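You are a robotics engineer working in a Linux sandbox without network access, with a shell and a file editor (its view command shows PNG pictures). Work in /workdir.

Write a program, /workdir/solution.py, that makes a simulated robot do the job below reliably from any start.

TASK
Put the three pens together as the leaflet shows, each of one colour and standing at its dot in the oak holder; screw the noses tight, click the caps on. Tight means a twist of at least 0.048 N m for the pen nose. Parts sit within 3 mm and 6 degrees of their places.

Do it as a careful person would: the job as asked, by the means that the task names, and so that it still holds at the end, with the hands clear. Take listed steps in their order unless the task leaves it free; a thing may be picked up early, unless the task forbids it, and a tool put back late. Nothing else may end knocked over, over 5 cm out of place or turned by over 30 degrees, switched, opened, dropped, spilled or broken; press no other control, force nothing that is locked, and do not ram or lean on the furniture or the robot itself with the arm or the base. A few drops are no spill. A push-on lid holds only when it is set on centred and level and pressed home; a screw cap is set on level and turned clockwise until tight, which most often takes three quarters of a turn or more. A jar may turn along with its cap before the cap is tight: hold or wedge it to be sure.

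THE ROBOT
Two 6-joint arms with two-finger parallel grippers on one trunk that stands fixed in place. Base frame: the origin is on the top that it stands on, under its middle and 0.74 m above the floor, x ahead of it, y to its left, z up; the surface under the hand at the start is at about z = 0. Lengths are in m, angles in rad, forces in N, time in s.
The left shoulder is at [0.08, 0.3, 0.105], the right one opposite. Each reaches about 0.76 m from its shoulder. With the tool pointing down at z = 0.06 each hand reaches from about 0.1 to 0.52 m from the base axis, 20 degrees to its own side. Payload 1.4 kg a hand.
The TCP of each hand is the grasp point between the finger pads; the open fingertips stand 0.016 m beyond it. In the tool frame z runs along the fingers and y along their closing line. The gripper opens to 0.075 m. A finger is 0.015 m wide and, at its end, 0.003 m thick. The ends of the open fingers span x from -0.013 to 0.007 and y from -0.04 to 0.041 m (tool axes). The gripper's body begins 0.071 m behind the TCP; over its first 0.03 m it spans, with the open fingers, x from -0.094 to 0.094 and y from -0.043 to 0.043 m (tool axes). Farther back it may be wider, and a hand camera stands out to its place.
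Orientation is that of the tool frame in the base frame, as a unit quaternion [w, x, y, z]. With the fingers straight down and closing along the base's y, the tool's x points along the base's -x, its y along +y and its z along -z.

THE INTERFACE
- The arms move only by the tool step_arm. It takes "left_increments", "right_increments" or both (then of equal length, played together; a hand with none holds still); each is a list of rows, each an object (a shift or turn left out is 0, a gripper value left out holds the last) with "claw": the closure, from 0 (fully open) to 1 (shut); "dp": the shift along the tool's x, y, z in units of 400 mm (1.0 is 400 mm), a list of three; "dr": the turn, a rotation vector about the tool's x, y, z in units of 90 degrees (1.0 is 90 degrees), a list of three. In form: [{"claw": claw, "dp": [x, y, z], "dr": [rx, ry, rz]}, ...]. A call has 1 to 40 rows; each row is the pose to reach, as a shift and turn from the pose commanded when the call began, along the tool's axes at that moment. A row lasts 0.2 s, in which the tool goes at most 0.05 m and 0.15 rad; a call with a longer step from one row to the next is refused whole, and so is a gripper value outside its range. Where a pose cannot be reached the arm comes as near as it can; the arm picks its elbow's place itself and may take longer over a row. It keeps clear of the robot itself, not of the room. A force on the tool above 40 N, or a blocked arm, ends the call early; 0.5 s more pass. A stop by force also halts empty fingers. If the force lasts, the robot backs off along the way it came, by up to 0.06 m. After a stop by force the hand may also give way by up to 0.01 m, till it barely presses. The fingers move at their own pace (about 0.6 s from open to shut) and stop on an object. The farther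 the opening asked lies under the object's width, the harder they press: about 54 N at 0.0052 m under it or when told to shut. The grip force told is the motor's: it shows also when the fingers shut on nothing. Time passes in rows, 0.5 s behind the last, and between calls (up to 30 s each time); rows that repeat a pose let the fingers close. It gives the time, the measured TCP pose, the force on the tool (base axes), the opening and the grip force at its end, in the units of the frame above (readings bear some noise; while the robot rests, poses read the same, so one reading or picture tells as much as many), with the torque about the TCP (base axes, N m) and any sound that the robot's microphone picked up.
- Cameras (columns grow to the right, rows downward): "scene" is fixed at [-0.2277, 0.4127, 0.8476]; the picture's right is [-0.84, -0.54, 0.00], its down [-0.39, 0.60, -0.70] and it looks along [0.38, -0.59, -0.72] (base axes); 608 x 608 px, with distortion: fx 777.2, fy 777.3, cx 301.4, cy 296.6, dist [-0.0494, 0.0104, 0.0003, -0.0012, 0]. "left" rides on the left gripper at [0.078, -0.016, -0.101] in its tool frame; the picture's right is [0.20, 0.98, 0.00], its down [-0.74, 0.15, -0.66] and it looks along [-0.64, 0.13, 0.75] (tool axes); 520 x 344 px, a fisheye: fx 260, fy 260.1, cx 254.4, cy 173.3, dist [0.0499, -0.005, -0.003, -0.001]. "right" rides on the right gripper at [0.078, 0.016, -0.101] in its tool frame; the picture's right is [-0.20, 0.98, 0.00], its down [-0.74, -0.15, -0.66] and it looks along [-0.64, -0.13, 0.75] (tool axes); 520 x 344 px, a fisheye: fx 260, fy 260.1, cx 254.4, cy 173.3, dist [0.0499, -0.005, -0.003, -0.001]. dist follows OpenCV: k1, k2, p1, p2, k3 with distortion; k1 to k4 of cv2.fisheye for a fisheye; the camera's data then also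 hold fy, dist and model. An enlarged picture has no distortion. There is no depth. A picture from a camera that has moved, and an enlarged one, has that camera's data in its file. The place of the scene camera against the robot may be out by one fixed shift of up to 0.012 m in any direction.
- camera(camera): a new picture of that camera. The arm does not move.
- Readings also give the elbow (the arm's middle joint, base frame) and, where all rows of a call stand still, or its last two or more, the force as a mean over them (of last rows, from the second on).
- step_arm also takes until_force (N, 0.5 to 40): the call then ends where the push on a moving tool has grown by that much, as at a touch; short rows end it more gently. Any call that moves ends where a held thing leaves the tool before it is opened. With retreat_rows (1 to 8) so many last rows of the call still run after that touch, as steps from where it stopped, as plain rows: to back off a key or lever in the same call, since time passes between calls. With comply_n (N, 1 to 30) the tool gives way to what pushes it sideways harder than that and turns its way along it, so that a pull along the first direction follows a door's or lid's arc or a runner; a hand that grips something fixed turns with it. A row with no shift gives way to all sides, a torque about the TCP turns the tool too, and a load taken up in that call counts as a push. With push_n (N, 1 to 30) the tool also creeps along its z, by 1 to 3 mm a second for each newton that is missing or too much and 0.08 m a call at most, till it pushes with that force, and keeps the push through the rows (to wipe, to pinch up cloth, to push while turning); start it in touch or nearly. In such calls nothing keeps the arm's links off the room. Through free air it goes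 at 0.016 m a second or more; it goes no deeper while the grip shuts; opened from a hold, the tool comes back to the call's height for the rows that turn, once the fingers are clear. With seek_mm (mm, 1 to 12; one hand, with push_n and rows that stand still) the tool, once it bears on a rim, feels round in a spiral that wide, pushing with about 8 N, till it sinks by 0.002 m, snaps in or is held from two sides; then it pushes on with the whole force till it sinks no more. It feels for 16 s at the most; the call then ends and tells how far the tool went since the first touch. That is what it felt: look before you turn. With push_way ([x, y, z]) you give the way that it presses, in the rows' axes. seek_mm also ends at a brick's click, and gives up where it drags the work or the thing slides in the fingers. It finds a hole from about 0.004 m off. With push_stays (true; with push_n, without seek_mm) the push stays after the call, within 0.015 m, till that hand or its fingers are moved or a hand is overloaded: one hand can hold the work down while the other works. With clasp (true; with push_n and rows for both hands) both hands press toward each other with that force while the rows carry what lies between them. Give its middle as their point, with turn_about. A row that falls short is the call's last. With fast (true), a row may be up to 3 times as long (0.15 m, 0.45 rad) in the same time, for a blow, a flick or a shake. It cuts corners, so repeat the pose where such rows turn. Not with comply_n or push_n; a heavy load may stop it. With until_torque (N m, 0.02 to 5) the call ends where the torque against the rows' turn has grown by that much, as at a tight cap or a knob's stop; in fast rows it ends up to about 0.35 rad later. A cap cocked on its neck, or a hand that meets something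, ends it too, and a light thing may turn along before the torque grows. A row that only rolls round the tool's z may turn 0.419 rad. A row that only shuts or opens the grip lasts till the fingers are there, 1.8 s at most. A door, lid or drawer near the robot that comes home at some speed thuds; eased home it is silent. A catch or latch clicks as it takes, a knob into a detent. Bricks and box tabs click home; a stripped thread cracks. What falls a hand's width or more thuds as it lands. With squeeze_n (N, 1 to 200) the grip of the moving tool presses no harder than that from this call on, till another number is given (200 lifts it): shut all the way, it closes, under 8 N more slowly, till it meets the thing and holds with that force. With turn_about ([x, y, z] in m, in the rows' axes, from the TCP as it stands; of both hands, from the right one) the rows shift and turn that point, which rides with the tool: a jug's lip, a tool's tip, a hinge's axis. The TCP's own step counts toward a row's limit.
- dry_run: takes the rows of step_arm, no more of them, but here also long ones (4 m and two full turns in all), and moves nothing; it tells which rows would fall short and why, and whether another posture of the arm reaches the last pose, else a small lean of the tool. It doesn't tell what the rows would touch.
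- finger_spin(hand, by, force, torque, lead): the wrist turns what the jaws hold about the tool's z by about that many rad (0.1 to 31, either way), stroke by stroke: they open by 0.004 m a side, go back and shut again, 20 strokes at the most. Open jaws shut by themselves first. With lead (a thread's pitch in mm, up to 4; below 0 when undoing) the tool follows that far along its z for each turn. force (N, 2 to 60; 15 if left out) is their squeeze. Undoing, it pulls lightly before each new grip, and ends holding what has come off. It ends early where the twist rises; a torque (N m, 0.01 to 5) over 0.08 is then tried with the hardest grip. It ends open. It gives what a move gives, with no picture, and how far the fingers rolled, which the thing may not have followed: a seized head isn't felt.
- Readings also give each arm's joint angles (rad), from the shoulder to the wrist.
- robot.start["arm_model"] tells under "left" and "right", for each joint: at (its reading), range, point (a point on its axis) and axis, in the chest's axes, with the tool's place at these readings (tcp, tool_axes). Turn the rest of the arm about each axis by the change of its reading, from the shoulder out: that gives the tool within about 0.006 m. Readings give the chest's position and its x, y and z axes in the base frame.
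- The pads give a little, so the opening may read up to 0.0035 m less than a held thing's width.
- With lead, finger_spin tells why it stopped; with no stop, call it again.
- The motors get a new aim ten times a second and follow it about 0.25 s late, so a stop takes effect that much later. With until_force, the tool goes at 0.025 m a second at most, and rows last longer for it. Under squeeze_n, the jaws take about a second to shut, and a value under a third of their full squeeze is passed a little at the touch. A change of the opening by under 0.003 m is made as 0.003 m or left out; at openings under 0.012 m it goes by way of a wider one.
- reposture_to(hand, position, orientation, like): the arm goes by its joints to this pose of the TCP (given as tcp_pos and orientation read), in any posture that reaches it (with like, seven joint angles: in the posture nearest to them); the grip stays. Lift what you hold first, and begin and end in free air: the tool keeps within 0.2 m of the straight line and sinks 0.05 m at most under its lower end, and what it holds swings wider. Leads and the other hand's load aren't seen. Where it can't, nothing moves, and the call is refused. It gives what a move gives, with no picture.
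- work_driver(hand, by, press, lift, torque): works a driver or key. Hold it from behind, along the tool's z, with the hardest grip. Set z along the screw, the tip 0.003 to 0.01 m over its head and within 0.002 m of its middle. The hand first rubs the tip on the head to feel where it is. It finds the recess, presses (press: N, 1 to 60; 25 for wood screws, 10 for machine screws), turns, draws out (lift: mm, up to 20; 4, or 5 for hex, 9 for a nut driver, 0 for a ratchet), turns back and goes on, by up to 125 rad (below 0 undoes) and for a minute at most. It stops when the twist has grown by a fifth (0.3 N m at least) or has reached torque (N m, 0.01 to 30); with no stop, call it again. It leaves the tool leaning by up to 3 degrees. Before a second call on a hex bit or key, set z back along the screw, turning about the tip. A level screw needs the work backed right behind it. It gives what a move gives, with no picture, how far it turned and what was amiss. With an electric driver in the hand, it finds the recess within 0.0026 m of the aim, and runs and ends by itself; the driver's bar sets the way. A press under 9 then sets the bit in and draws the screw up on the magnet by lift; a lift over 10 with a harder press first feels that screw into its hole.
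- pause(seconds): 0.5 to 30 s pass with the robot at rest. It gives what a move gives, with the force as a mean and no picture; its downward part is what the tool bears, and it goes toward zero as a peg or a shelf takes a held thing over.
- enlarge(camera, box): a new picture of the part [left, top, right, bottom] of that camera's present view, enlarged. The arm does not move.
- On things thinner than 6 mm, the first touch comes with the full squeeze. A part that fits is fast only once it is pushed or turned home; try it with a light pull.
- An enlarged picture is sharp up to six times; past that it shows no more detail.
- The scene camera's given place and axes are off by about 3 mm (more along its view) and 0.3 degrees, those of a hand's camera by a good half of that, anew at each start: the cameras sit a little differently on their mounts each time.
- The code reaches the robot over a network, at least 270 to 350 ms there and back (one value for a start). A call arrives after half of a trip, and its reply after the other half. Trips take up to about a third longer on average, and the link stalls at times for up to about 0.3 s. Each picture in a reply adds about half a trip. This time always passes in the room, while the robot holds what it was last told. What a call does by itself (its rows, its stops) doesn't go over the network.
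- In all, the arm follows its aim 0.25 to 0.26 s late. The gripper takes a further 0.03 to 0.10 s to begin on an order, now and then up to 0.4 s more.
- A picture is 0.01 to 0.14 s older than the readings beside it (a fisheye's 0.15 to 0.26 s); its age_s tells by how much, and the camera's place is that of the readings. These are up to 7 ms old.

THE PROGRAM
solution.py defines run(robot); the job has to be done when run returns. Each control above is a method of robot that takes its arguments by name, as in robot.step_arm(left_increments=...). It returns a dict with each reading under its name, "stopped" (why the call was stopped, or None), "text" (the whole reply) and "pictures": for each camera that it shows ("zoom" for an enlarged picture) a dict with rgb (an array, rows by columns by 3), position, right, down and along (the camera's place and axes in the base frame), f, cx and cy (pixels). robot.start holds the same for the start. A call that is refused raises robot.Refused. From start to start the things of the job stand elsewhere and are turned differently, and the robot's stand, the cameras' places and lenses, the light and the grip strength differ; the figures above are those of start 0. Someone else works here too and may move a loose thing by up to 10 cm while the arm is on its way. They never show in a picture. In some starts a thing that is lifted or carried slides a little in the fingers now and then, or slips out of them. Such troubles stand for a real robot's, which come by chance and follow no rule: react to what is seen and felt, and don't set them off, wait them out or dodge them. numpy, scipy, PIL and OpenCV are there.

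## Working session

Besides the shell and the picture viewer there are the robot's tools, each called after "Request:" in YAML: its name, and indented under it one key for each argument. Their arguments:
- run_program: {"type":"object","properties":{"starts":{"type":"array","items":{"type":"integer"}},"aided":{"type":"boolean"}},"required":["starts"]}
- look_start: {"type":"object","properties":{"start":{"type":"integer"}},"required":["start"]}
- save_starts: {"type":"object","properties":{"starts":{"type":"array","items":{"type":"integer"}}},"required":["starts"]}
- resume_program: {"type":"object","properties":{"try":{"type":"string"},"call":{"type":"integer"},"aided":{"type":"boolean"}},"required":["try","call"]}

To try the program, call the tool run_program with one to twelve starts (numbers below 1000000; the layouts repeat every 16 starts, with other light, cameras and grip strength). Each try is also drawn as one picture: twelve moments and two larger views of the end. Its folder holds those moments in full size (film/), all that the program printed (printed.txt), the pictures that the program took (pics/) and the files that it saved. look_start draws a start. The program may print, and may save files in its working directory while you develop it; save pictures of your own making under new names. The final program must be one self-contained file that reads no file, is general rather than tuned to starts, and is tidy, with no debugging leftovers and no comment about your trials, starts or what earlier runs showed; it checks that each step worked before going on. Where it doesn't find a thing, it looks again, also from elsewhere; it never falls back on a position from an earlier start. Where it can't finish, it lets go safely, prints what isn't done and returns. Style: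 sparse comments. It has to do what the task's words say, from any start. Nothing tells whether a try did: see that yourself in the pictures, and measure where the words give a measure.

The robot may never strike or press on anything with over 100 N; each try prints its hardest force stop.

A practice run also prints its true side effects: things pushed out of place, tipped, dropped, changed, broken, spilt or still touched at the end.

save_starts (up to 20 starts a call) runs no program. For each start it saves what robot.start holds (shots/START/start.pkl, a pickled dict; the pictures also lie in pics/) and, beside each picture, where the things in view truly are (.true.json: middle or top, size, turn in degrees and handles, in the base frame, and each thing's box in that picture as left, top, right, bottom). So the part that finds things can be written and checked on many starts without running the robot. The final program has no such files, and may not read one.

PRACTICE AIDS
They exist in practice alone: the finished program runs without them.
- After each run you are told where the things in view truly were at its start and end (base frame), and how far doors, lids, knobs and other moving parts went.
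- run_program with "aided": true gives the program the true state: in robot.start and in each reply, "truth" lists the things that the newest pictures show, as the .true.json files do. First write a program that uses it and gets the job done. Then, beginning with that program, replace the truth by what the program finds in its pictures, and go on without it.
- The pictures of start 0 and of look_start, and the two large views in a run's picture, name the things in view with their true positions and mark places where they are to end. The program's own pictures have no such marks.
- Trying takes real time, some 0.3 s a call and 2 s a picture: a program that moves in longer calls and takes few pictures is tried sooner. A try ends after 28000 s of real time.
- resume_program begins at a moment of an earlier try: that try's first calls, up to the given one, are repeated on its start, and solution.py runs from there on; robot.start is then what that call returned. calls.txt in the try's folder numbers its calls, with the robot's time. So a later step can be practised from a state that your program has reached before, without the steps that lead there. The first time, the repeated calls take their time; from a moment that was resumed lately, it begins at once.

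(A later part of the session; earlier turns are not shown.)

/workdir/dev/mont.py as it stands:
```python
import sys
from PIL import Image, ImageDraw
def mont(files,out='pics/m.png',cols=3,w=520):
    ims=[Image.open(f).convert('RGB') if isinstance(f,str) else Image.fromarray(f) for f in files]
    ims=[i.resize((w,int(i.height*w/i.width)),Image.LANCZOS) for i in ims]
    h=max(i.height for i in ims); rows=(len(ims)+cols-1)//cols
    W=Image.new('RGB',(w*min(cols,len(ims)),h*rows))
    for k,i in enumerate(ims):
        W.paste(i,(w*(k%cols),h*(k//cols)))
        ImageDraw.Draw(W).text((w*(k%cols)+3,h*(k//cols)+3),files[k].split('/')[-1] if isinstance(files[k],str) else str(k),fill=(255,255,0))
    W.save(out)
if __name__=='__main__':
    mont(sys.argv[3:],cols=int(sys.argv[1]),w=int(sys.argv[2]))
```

Request:
resume_program:
  try: "008_start9"
  call: 48

```text
start 9: the program ran to its end; ended at 108 s after 17 calls; force stops 0; side effects: pn barrel green is still touched; picture: runs/009_start9/film.png
truly, at the start (base frame, m): pen barrel middle [0.217, 0.075, 0.043], turned -90.0 degrees; pen refill middle [0.153, 0.025, 0.057], turned -90.0 degrees; pen barrel middle [0.217, 0.025, 0.043], turned -90.0 degrees; pen refill middle [0.153, 0.075, 0.057], turned -90.0 degrees; pen barrel middle [0.217, 0.125, 0.043], turned -90.0 degrees; pen refill middle [0.153, 0.125, 0.057], turned -90.0 degrees; pen nose middle [0.153, -0.445, 0.03], turned -90.0 degrees; pen cap middle [0.218, -0.395, 0.042], turned -90.0 degrees; pen nose middle [0.153, -0.345, 0.03], turned -90.0 degrees; pen cap middle [0.218, -0.345, 0.042], turned -90.0 degrees; pen nose middle [0.153, -0.395, 0.03], turned -90.0 degrees; pen cap middle [0.218, -0.445, 0.042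], turned -90.0 degrees; leaflet middle [0.475, -0.056, 0.133], turned -97.0 degrees; magazine file middle [0.475, -0.68, 0.155], turned -92.0 degrees
truly, at the end (base frame, m): pen barrel middle [0.217, 0.075, 0.043], turned -90.0 degrees; pen refill middle [0.153, 0.025, 0.057], turned -90.0 degrees; pen barrel middle [0.217, 0.025, 0.043], turned -90.0 degrees; pen refill middle [0.153, 0.075, 0.057], turned -90.0 degrees; pen barrel middle [0.192, -0.226, 0.044], turned -112.0 degrees; pen refill middle [0.153, 0.125, 0.057], turned -90.0 degrees; pen cap middle [0.218, -0.395, 0.042], turned -90.0 degrees; pen nose middle [0.153, -0.345, 0.03], turned -90.0 degrees; pen cap middle [0.218, -0.345, 0.042], turned -90.0 degrees; leaflet middle [0.475, -0.056, 0.133], turned -97.0 degrees
clock: 94.2
left_tcp_pos: [0.3985, 0.2928, 0.1159]
left_orientation: [-0.003, -0.001, 1.0, -0.007]
left_wrist_force: [0.0, -0.3, -0.1]
left_mean force: [0.04, 0.04, 0.05]
left_ft_torque: [0.02, 0.01, 0.0]
left_finger_gap: 0.0749
left_finger_force: 0.0
left_joint angles: [0.012, 0.438, 0.0, 1.326, 1.384, 1.557, 0.014]
left_elbow: [0.1921, 0.2981, 0.3439]
right_tcp_pos: [0.1963, -0.2304, 0.0544]
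right_orientation: [0.106, -0.491, 0.859, 0.098]
right_wrist_force: [-6.7, 1.5, 12.2]
right_mean force: [-1.13, -0.28, 9.61]
right_ft_torque: [0.01, -0.16, 0.01]
right_finger_gap: 0.0118
right_finger_force: 57.2
right_joint angles: [0.398, -0.504, 0.0, 2.464, 0.99, 1.351, -0.618]
right_elbow: [-0.0389, -0.342, 0.3362]
right hand out of reach, approached as far as the arm can: row 3 (row 3: the arm would meet the robot's body; short by 0.0 m and 0.0 rad)
right joints allow a turn about the tool's z of: [0.0, -1.396]
the right tool went since the first touch: [0.0009, -0.0002, 0.0]
chest position: [0.0001, -0.0001, 0.1051]
chest axes: [[1.0, 0.0, 0.0001], [0.0, 1.0, -0.0001], [-0.0001, 0.0001, 1.0]]
```

```bash
cd /workdir; d=$(ls -d runs/* | tail -1); cat $d/dbg.txt; python3 dev/mont.py 5 380 $(ls $d/pics/*zoom.png | tail -5)
```

```text
49|73| up tcp [ 192.94 -228.08   84.95] cmd-read [1.59 1.47 4.91] F [-1.2 -2.7 -4. ] gap 11.8
51|73| look holder 0.936 250 [ 1.22  0.44 -0.39 -0.34  0.51 -0.11]
52|94|   <step_arm> None ["right hand out of reach, approached as far as the arm can: row 3 (row 3: the arm would meet the robot's body; short by 0.0 m and 0.0 rad)", 'the right tool went since the first touch: [0.0009, -0.0002, 0.0]']
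52|94| seek tcp [ 196.78 -227.98   53.24] cmd-read [0. 0. 0.] F [-6.7  1.5 12.2] gap 11.8
54|94| look holder 0.925 221 [-1.11  0.36 -0.13  0.61 -0.44  0.28]
54|94| off [  2.05   4.02 -31.52]
55|98| push tcp [ 196.15 -226.63   53.85] cmd-read [0. 0. 0.] F [-5.5 -0.9 26.6] gap 11.8
57|98| look holder 0.866 207 [ 0.01 -0.28  0.79 -0.05  0.15  0.04]
57|98| off [  1.87   4.02 -31.6 ]
58|101| hold tcp [ 195.92 -226.92   54.39] cmd-read [-0. -0.  0.] F [-5.9 -0.5 27.1] gap 11.8
59|102| hold tcp [ 195.92 -226.92   54.39] cmd-read [-0. -0.  0.] F [-5.2 -0.7 25.9] gap 11.8
60|104| open tcp [ 196.87 -225.69   50.08] cmd-read [-0.9 -1.2  4.4] F [-6.1  0.4 23.7] gap 29.1
62|104| look holder 0.848 168 [ 0.03  0.08 -0.03 -0.03  0.12 -0.03]
63|107| up tcp [ 208.35 -226.41   87.98] cmd-read [-9.19  1.67 26.79] F [-2.1 -2.1 -2.4] gap 29.8
65|107| look holder 0.823 242 [ 1.12 -0.2  -2.24 -0.18  0.05 -0.26]
```

View /workdir/pics/m.png

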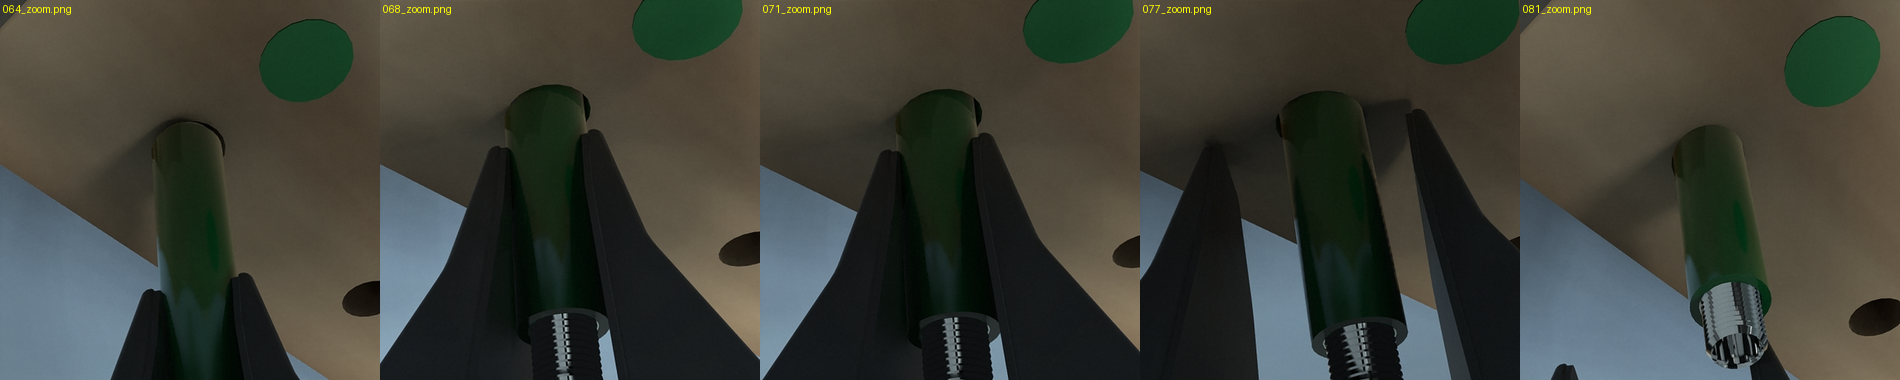

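```bash
cd /workdir; ls; ls src dev runs; wc -l src/*.py dev/*.py; cat src/a_math.py src/b_vision.py
```

```text
__pycache__
dev
pics
runs
shots
solution.py
src
start0
tr.py
dev:
arm0.py
ba.pkl
base.py
build.sh
e1.py
e2.py
e3.py
e4.py
e5.py
harness.py
kin.py
mont.py
poses.pkl
sweep.pkl
t1.py
t2.py
t3.py
t4.py
t5.py
t6.py
v0.py
x1.py
x2.py
xlib.py

runs:
002_start0
003_start1
004_start15
005_start15
006_start9
007_start12
007_start9
008_start9
009_start9

src:
a_math.py
b_vision.py
c_things.py
d_arm.py
  120 src/a_math.py
  158 src/b_vision.py
  116 src/c_things.py
  105 src/d_arm.py
   30 dev/arm0.py
   38 dev/base.py
   20 dev/e1.py
   28 dev/e2.py
   18 dev/e3.py
   15 dev/e4.py
   26 dev/e5.py
   64 dev/harness.py
   35 dev/kin.py
   13 dev/mont.py
   13 dev/t1.py
   23 dev/t2.py
   18 dev/t3.py
   54 dev/t4.py
   22 dev/t5.py
   21 dev/t6.py
  150 dev/v0.py
   97 dev/x1.py
   20 dev/x2.py
   91 dev/xlib.py
 1295 total
"""Assemble three ballpoint pens in the oak holder: barrels, refills, noses, caps.

The joint readings are too rough for these fits, so the hand camera's true pose
is found by fitting the outlines of the holder, the racks and the parts.
"""
import itertools

import cv2
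import numpy as np
from scipy.spatial.transform import Rotation

rad = np.radians
UP = np.array([0.0, 0.0, 1.0])


def rot(vector):
    return Rotation.from_rotvec(vector).as_matrix()


def rotvec(matrix):
    return Rotation.from_matrix(matrix).as_rotvec()


def pose(R=np.eye(3), p=(0, 0, 0)):
    T = np.eye(4)
    T[:3, :3], T[:3, 3] = R, p
    return T


def shift(p):
    return pose(p=p)


def inv(T):
    return pose(T[:3, :3].T, -T[:3, :3].T @ T[:3, 3])


def apply(T, X):
    return np.asarray(X) @ T[:3, :3].T + T[:3, 3]


def unit(v):
    return v / (np.linalg.norm(v, axis=-1, keepdims=True) + 1e-12)


def nudge(x):
    return pose(rot(x[3:6]), x[:3])


def difference(A, B):
    return np.r_[A[:3, 3] - B[:3, 3], rotvec(A[:3, :3] @ B[:3, :3].T)]


def nearest_rotation(columns):
    U, _, V = np.linalg.svd(np.array(columns, float).T)
    return U @ V


def swing(a, b):
    """The shortest rotation that takes the unit vector a to b."""
    axis = np.cross(a, b)
    return rot(unit(axis) * np.arctan2(np.linalg.norm(axis), a @ b))


def tool(yaw, pitch, p=(0, 0, 0)):
    """Fingers down, camera facing along yaw, fingertips leaning ahead by pitch."""
    return pose(rot(UP * yaw) @ rot([0, -pitch, 0]) @ np.diag([-1.0, 1, -1]), p)


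def heading(v):
    return np.arctan2(v[1], v[0])


def wrap(angle):
    return (angle + np.pi) % (2 * np.pi) - np.pi


class Trouble(Exception):
    pass


class Kinematics:
    def __init__(self, start, side):
        model = start["arm_model"][side]
        used = [i for i, a in enumerate(model["axis"]) if np.linalg.norm(a) > 0.5]
        chest = pose(np.array(start["chest axes"]).T, start["chest position"])
        self.rest = np.array(model["at"])[used]
        self.limits = np.array(model["range"])[used]
        self.points = apply(chest, np.array(model["point"])[used])
        self.axes = unit(np.array(model["axis"])[used] @ chest[:3, :3].T)
        self.tcp = chest @ pose(nearest_rotation(model["tool_axes"]), model["tcp"])
        self.base = self.points[0] * [1, 1, 0]

    def chain(self, q):
        R, p, axes, points = np.eye(3), np.zeros(3), [], []
        for axis, point, turn in zip(self.axes, self.points, rot(self.axes * (q - self.rest)[:, None])):
            axes.append(R @ axis)
            points.append(R @ point + p)
            p = p + R @ (point - turn @ point)
            R = R @ turn
        return pose(R, p) @ self.tcp, np.array(axes), np.array(points)

    def forward(self, q):
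        return self.chain(q)[0]

    def inverse(self, T, q=None):
        """Joint angles for T and their least margin to a limit (negative if out of reach)."""
        if q is None:
            q = np.array([heading(T[:3, 3] - self.base) * self.axes[0, 2], 0.1, 1.8, 1.1, 1.57, 0.0])
        for _ in range(30):
            now, axes, points = self.chain(q)
            error = difference(T, now)
            if np.abs(error).max() < 1e-6:
                return q, min((q - self.limits[:, 0]).min(), (self.limits[:, 1] - q).min())
            J = np.vstack([np.cross(axes, now[:3, 3] - points).T, axes.T])
            step = np.linalg.solve(J.T @ J + 1e-7 * np.eye(6), J.T @ error)
            q = q + step * min(1, 0.5 / np.abs(step).max())
        return q, -1.0


class View:
    """A picture and its lens; T is the camera's pose as the robot reads it."""

    def __init__(self, picture):
        self.rgb = picture["rgb"].astype(np.float32)
        self.f = np.array([picture["f"], picture.get("fy", picture["f"])])
        self.c = np.array([picture["cx"], picture["cy"]])
        self.model, self.dist = picture.get("model"), picture.get("dist")
        self.T = pose(nearest_rotation([picture[k] for k in ("right", "down", "along")]), picture["position"])

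    def pixels(self, X):
        r = np.hypot(X[..., 0], X[..., 1]) + 1e-12
        if self.model == "fisheye":
            angle = np.arctan2(r, X[..., 2])
            scale = angle * np.polyval([*self.dist[::-1], 1], angle ** 2) / r
        else:
            scale = 1 / np.maximum(X[..., 2], 1e-3)
            if self.model:
                scale = scale * np.polyval([self.dist[1], self.dist[0], 1], (r * scale) ** 2)
        return X[..., :2] * scale[..., None] * self.f + self.c

    def rays(self, uv):
        xy = (np.asarray(uv, float) - self.c) / self.f
        want = np.linalg.norm(xy, axis=-1, keepdims=True)
        r = want
        if self.model == "fisheye":
            for _ in range(6):
                r = want / np.polyval([*self.dist[::-1], 1], r ** 2)
            return np.concatenate([unit(xy) * np.sin(r), np.cos(r)], -1)
        for _ in range(6 if self.model else 0):
            r = want / np.polyval([self.dist[1], self.dist[0], 1], r ** 2)
        return unit(np.concatenate([unit(xy) * r, np.ones_like(r)], -1))

    def shows(self, uv, border=4):
        return ((uv >= border) & (uv < np.array(self.rgb.shape[1::-1]) - 1 - border)).all(-1)

    def colours(self, uv):
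        uv = uv.astype(np.float32)
        return cv2.remap(self.rgb, uv[..., 0], uv[..., 1], cv2.INTER_LINEAR, borderMode=cv2.BORDER_REPLICATE)


def tint(rgb, kind):
    """How much each colour is of that kind."""
    r, g, b = np.moveaxis(rgb, -1, 0)
    total = r + g + b + 25
    if kind == "red":
        return (r - np.maximum(g, b)) / total
    if kind == "green":
        return 1.6 * (g - np.maximum(r, b)) / total
    if kind == "blue":
        return 1.15 * (b - np.maximum(r, g)) / total
    if kind == "oak":
        return (r - b) / 250
    return -0.4 * np.log(total)


class Outline:
    """Points on visible edges, each with its tangent, outward way and the look of its inner side."""

    def __init__(self):
        self.X, self.along, self.out = (np.zeros((0, 3)) for _ in range(3))
        self.kind = np.zeros(0, "U5")

    def add(self, X, along, out, kind):
        self.X = np.vstack([self.X, X])
        self.along = np.vstack([self.along, np.broadcast_to(along, X.shape)])
        self.out = np.vstack([self.out, np.broadcast_to(out, X.shape)])
        self.kind = np.r_[self.kind, np.broadcast_to(kind, len(X))]

    def line(self, P, Q, out, kind, count):
        P, Q = np.asarray(P, float), np.asarray(Q, float)
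        self.add(P + (Q - P) * (np.arange(count)[:, None] + 0.5) / count, unit(Q - P), out, kind)

    def arc(self, centre, radius, middle, half, sign, kind, count):
        a = middle + half * (2 * (np.arange(count) + 0.5) / count - 1)
        e = np.c_[np.cos(a), np.sin(a), 0 * a]
        self.add(np.asarray(centre) + radius * e, np.cross(UP, e), sign * e, kind)

    def join(self, other, T=np.eye(4), keep=slice(None)):
        R = T[:3, :3].T
        self.add(apply(T, other.X[keep]), other.along[keep] @ R, other.out[keep] @ R, other.kind[keep])
        return self


def find_edges(view, T, outline, reach):
    """Search across the outline, placed at T in the camera's frame, for its edges.

    Gives the points found, their pixels and normals, and how many were in view.
    """
    X = apply(T, outline.X)
    uv = view.pixels(X)
    seen = view.shows(uv) & (X[:, 2] > 0.02)
    if not seen.any():
        return np.zeros((0, 3)), np.zeros((0, 2)), np.zeros((0, 2)), 0
    X, uv, kinds = outline.X[seen], uv[seen], outline.kind[seen]
    along = unit(view.pixels(apply(T, X + 1e-4 * outline.along[seen])) - uv)
    normal = along[:, ::-1] * [1, -1]
    normal *= np.sign(((view.pixels(apply(T, X + 1e-4 * outline.out[seen])) - uv) * normal).sum(1))[:, None]
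    s = np.arange(-reach - 3, reach + 3.01, 0.5)
    line = uv[:, None] + normal[:, None] * s[:, None]
    profile = sum(view.colours(line + along[:, None] * k) for k in (-1, 0, 1)) / 3
    like = np.zeros(profile.shape[:2])
    for kind in set(kinds):
        like[kinds == kind] = tint(profile[kinds == kind], kind)
    drop = (like[:, 2:-10] + like[:, 4:-8] - like[:, 8:-4] - like[:, 10:-2]) / 2
    best = np.argmax(drop * (1 - 0.3 * (s[6:-6] / reach) ** 2), 1)
    rows = np.arange(len(X))
    window = profile[rows[:, None], best[:, None] + np.arange(13)]
    outer = window[:, -3:].mean(1)
    step = window[:, :3].mean(1) - outer
    mix = ((window[:, 2:-2] - outer[:, None]) * step[:, None]).sum(2) / ((step ** 2).sum(1)[:, None] + 1e-6)
    offset = s[best + 6] + (np.clip(mix, -0.3, 1.3).sum(1) - 4.5) / 2
    good = (drop[rows, best] > 0.06) & (np.linalg.norm(step, axis=1) > 12)
    return X[good], (uv + normal * offset[:, None])[good], normal[good], len(X)


def fit(views, T, outline_for, prior, reaches, zoom_gain=2):
    """Fit an object's pose T in the camera's frame to its edges.

    Gives the pose, the share of the outline in view that matches, and the number of matches.
    """
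    for reach in reaches:
        outline = outline_for(T)
        wide = [reach * (zoom_gain if reach > 2 and not v.model else 1) for v in views]
        found = [find_edges(v, T, outline, w) for v, w in zip(views, wide)]
        scale = np.concatenate([np.full(len(f[0]), max(0.5, w / 3)) for f, w in zip(found, wide)])

        def errors(U):
            misses = [((v.pixels(apply(U, X)) - uv) * n).sum(1) for v, (X, uv, n, _) in zip(views, found)]
            return np.r_[np.concatenate(misses) / scale, prior(U)]

        for _ in range(3):
            r = errors(T)
            J = np.array([errors(T @ nudge(d)) - r for d in 1e-6 * np.eye(6)]).T / 1e-6
            weight = np.ones(len(r))
            weight[:len(scale)] = (1 + r[:len(scale)] ** 2) ** -1.5
            T = T @ nudge(-np.linalg.solve(J.T @ (J * weight[:, None]), J.T @ (weight * r)))
    matches = int((np.abs(errors(T)[:len(scale)] * scale) < 1.2).sum())
    return T, matches / max(1, sum(f[3] for f in found)), matches


def best_turn(view, marks, span, roll=0.0):
    """The camera turn, within span, that puts the coloured marks (camera frame) on their colours."""
    maps = {}
    for kind in {kind for _, kind in marks}:
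        mask = cv2.dilate(np.clip((tint(view.rgb, kind) - 0.15) * 8, 0, 1), np.ones((3, 3)))
        maps[kind] = cv2.GaussianBlur(mask, (0, 0), 2.5)
    steps = np.arange(-span, span + 1e-6, rad(0.6))
    grid = np.array(np.meshgrid(steps, steps, np.linspace(-roll, roll, 5 if roll else 1))).reshape(3, -1).T
    turns = rot(grid)
    score = -20 * (grid ** 2).sum(1)
    for X, kind in marks:
        uv = np.round(view.pixels(turns @ X)).astype(int)
        seen = view.shows(uv, 0)
        score[seen] += maps[kind][uv[seen, 1], uv[seen, 0]]
    return pose(turns[np.argmax(score)])
```

```bash
cd /workdir; cat src/c_things.py src/d_arm.py
```

```text
COLOURS = ("red", "green", "blue")

# Per kind: radius, length, the coloured band, and the height of the grip, all from its lower end.
SHAPES = {
    "barrel": dict(radius=0.0060, length=0.076, band=(0.0, 0.066), grip=0.056),
    "refill": dict(radius=0.00275, length=0.104, band=(0.050, 0.079), grip=0.070),
    "nose": dict(radius=0.0059, length=0.036, band=(0.0, 0.022), grip=0.021),
    "cap": dict(radius=0.00725, length=0.059, band=(0.0, 0.052), grip=0.040),
}
FLANGE_RADIUS = 0.0066
HOLE_RADIUS = 0.00666
DOT_RADIUS = 0.008

# Per fixture: half its depth and length, its height, the spacing along its rows,
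# and for each row its offset and the height on which it stands.
FIXTURES = {
    "holder": dict(half=(0.035, 0.105), top=0.0345, pitch=0.065,
                   rows={"hole": (0.008, 0.0345), "dot": (-0.019, 0.0345)}),
    "barrel rack": dict(half=(0.055, 0.070), top=0.028, pitch=0.050,
                        rows={"barrel": (0.032, 0.005), "refill": (-0.032, 0.005)}),
    "cap rack": dict(half=(0.0548, 0.0697), top=0.012, pitch=0.050,
                     rows={"cap": (0.032, 0.012), "nose": (-0.032, 0.012)}),
}


class Fixture:
    def __init__(self, name, T):
        self.name, self.T = name, T
        self.half, self.top = FIXTURES[name]["half"], FIXTURES[name]["top"]
        self.dots = []

    def place(self, row, index):
        x, z = FIXTURES[self.name]["rows"][row]
        return np.array([x, (index - 1) * FIXTURES[self.name]["pitch"], z])

    def outline(self, eye):
        outline = Outline()
        corners = np.array([[-1, -1, 0], [1, -1, 0], [1, 1, 0], [-1, 1, 0]]) * [*self.half, 0] + UP * self.top
        for P, Q in zip(corners, np.roll(corners, -1, 0)):
            along = unit(Q - P)
            out = np.cross(along, UP)
            if self.name == "holder" or (eye - P) @ out < 0:
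                kind = "oak" if self.name == "holder" else "dark"
                outline.line(P + 0.004 * along, Q - 0.004 * along, out, kind, int(np.linalg.norm(Q - P) / 0.004))
        for index, colour in enumerate(self.dots):
            outline.arc(self.place("dot", index), DOT_RADIUS, 0, np.pi, 1, colour, 20)
            outline.arc(self.place("hole", index), HOLE_RADIUS, 0, np.pi, 1, "dark", 20)
        return outline

    def marks(self):
        return [(apply(self.T, self.place("dot", i)), c) for i, c in enumerate(self.dots)] * 3

    def surface(self):
        x, y = np.meshgrid(np.linspace(-1, 1, 9) * self.half[0], np.linspace(-1, 1, 15) * self.half[1])
        return apply(self.T, np.c_[x.ravel(), y.ravel(), np.full(x.size, self.top)])


class Part:
    """T is the pose of its lower end, with z up its axis; shown is the stretch of it that is bare."""

    def __init__(self, kind, colour, T, fixture):
        self.kind, self.colour, self.T, self.fixture = kind, colour, T, fixture
        self.radius, self.length, self.band, self.grip = SHAPES[kind].values()
        self.shown = [max(0.0, fixture.top - T[2, 3]), self.length]

    def __str__(self):
        return f"{self.colour} {self.kind}"

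    def outline(self, eye):
        outline = Outline()
        toward = heading(eye)
        edge = np.arccos(min(1, self.radius / np.hypot(*eye[:2])))
        low, high = max(self.band[0], self.shown[0]), min(self.band[1], self.shown[1])
        first = low + (0.004 if self.kind == "nose" else 0.002)
        for angle in (toward - edge, toward + edge):
            e = np.array([np.cos(angle), np.sin(angle), 0])
            if high - first > 0.004:
                outline.line(self.radius * e + UP * first, self.radius * e + UP * (high - 0.001), e,
                             self.colour, int((high - first) / 0.0015))
        if self.shown[0] <= self.band[0] + 0.001 < self.shown[1]:
            radius = FLANGE_RADIUS if self.kind == "nose" else self.radius
            outline.arc(UP * self.band[0], radius, toward, 1.3, 1, self.colour, 8 if self.kind == "refill" else 20)
        if self.kind in ("nose", "cap") and self.shown[1] > self.band[1]:
            outline.arc(UP * self.band[1], self.radius, toward, 1.1, -1, self.colour, 8)
        return outline

    def marks(self):
        low, high = max(self.band[0], self.shown[0]), min(self.band[1], self.shown[1])
        heights = np.linspace(low, high, 5)[1:-1] if high > low else []
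        return [(apply(self.T, UP * z), self.colour) for z in heights]

    def spine(self):
        return apply(self.T, np.linspace(0, self.length, 14)[:, None] * UP)

    def hides(self, eye, X):
        """Whether the part stands between the eye and each of the points."""
        eye, X = apply(inv(self.T), eye), apply(inv(self.T), X)
        way = X - eye
        t = np.clip(-(way[:, :2] @ eye[:2]) / ((way[:, :2] ** 2).sum(1) + 1e-12), 0, 1)
        ends = np.sort((np.array([self.shown[0], self.length]) - eye[2]) / (way[:, 2:] + 1e-12), 1)
        t = np.clip(t, ends[:, 0], ends[:, 1])
        off = np.linalg.norm(eye[:2] + t[:, None] * way[:, :2], axis=1)
        return (off < self.radius + 0.001) & (t > 0) & (t < 1 - 1e-3)


def gripper_distance(P, gap):
    """About how far points (tool frame) lie from the fingers, their carriage and the wrist."""
    x, y, z = P[..., 0], np.abs(P[..., 1]), P[..., 2]
    back = np.interp(z, [-0.05, -0.04, -0.02, 0, 0.016], [-0.1, -0.066, -0.041, -0.023, -0.009])
    thick = np.interp(z, [-0.05, -0.01, 0.016], [0.034, 0.009, 0.003])
    finger = np.maximum.reduce([0.75 * (back - x), x - 0.006, gap / 2 - y, y - gap / 2 - thick, z - 0.016, -0.06 - z])
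    body = np.maximum.reduce([-0.1 - x, x - 0.01, y - max(0.045, gap / 2 + 0.034), z + 0.055, -0.1 - z])
    wrist = np.maximum.reduce([np.hypot(x + 0.044, y) - 0.032, z + 0.075, -0.24 - z])
    return np.minimum.reduce([finger, body, wrist])


class Arm:
    """One arm and its camera. Poses are true ones unless they are called read or commanded."""

    def __init__(self, robot, side):
        self.robot, self.side = robot, side
        self.kin = Kinematics(robot.start, side)
        self.q = self.kin.rest
        self.note(robot.start)
        self.command = self.read
        self.aim = self.q
        self.lens = View(robot.start["pictures"][side])
        self.mount = inv(self.read) @ self.lens.T
        self.bias = np.zeros(6)
        # How far each joint stops short of its aim after moving down or up.
        self.lag = np.array([[-0.01, -0.01, -0.02, -0.015, -0.012, -0.013], [0.008, 0.01, 0.02, 0.015, 0.012, 0.013]])

    def note(self, reply):
        w, x, y, z = reply[self.side + "_orientation"]
        self.read = pose(Rotation.from_quat([x, y, z, w]).as_matrix(), reply[self.side + "_tcp_pos"])
        self.q = self.kin.inverse(self.read, self.q)[0]
        self.gap = reply[self.side + "_finger_gap"]
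        self.force = np.array(reply[self.side + "_wrist_force"])
        return reply

    @property
    def T(self):
        return self.kin.forward(self.q + self.bias)

    def seen_at(self, T):
        self.bias = self.kin.inverse(T, self.q + self.bias)[0] - self.q

    def joints(self, T, near=None):
        """The joint readings at the true pose T, and their margin to the limits."""
        q, margin = self.kin.inverse(T, None if near is None else near + self.bias)
        q = q - self.bias
        if margin > -1:
            margin = min((q - self.kin.limits[:, 0]).min(), (self.kin.limits[:, 1] - q).min())
        return q, margin

    def rows(self, aims, gap=None):
        rows = []
        for q in aims:
            step = inv(self.command) @ self.kin.forward(q)
            rows.append({"dp": (step[:3, 3] / 0.4).tolist(), "dr": (rotvec(step[:3, :3]) / (np.pi / 2)).tolist()})
            if gap is not None:
                rows[-1]["claw"] = float(np.clip(1 - gap / 0.075, 0, 1))
        return rows

    def play(self, aims, gap=None, **options):
        aims = np.clip(aims, self.kin.limits[:, 0] + 0.003, self.kin.limits[:, 1] - 0.003)
        for first in range(0, len(aims), 40):
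            some = aims[first:first + 40]
            reply = self.note(self.robot.step_arm(**{self.side + "_increments": self.rows(some, gap)}, **options))
            self.aim = some[-1]
            self.command = self.kin.forward(self.aim)
            if reply["stopped"] or "out of reach" in reply["text"]:
                self.aim, self.command = self.q, self.read
                break
        return reply

    def line(self, q, T, step):
        """Joint readings along the straight way from q to the true pose T."""
        start = self.kin.forward(q + self.bias)
        d = difference(T, start)
        count = int(max(1, np.ceil(np.linalg.norm(d[:3]) / step), np.ceil(np.linalg.norm(d[3:]) / 0.1)))
        way = []
        for t in np.arange(1, count + 1) / count:
            q = self.joints(pose(rot(t * d[3:]) @ start[:3, :3], start[:3, 3] + t * d[:3]), q)[0]
            way.append(q)
        return way

    def follow(self, way, gap=None, learn=True, **options):
        """Go through these joint readings, leading each joint by its friction."""
        way = np.array(way)
        before = np.vstack([self.q, way[:-1]])
        left = way[-1] - self.q
        share = np.clip((way - before) / 0.003 + left / 0.006 * (np.abs(way - before) < 0.003), -1, 1)
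        aims = way + self.lag.mean(0) + share * np.diff(self.lag, axis=0) / 2
        start = self.q
        reply = self.play([*aims, aims[-1], aims[-1]], gap, **options)
        if learn and not reply["stopped"]:
            for j in np.flatnonzero((np.abs(share[-1]) > 0.99) & ((self.q - start) * share[-1] > 0.004)):
                lag = self.lag[int(share[-1, j] > 0)]
                lag[j] += 0.5 * np.clip(self.aim[j] - self.q[j] - lag[j], -0.008, 0.008)
        return reply

    def go(self, *poses, step=0.02, **options):
        way = [self.q]
        for T in poses:
            way += self.line(way[-1], T, step)
        return self.follow(way[1:], **options)

    def jaws(self, gap, **options):
        return self.play([self.aim] * 3, gap, **options)

    def picture(self, around=None, size=0):
        """The whole view, or an enlarged one about a point in the camera's frame."""
        if around is None:
            return View(self.robot.camera(camera=self.side)["pictures"][self.side])
        limit = np.array(self.lens.rgb.shape[1::-1])
        corner = np.clip(self.lens.pixels(around) - size / 2, 0, limit - size)
        box = [int(v) for v in (*corner, *(corner + size))]
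        return View(self.robot.enlarge(camera=self.side, box=box)["pictures"]["zoom"])
```

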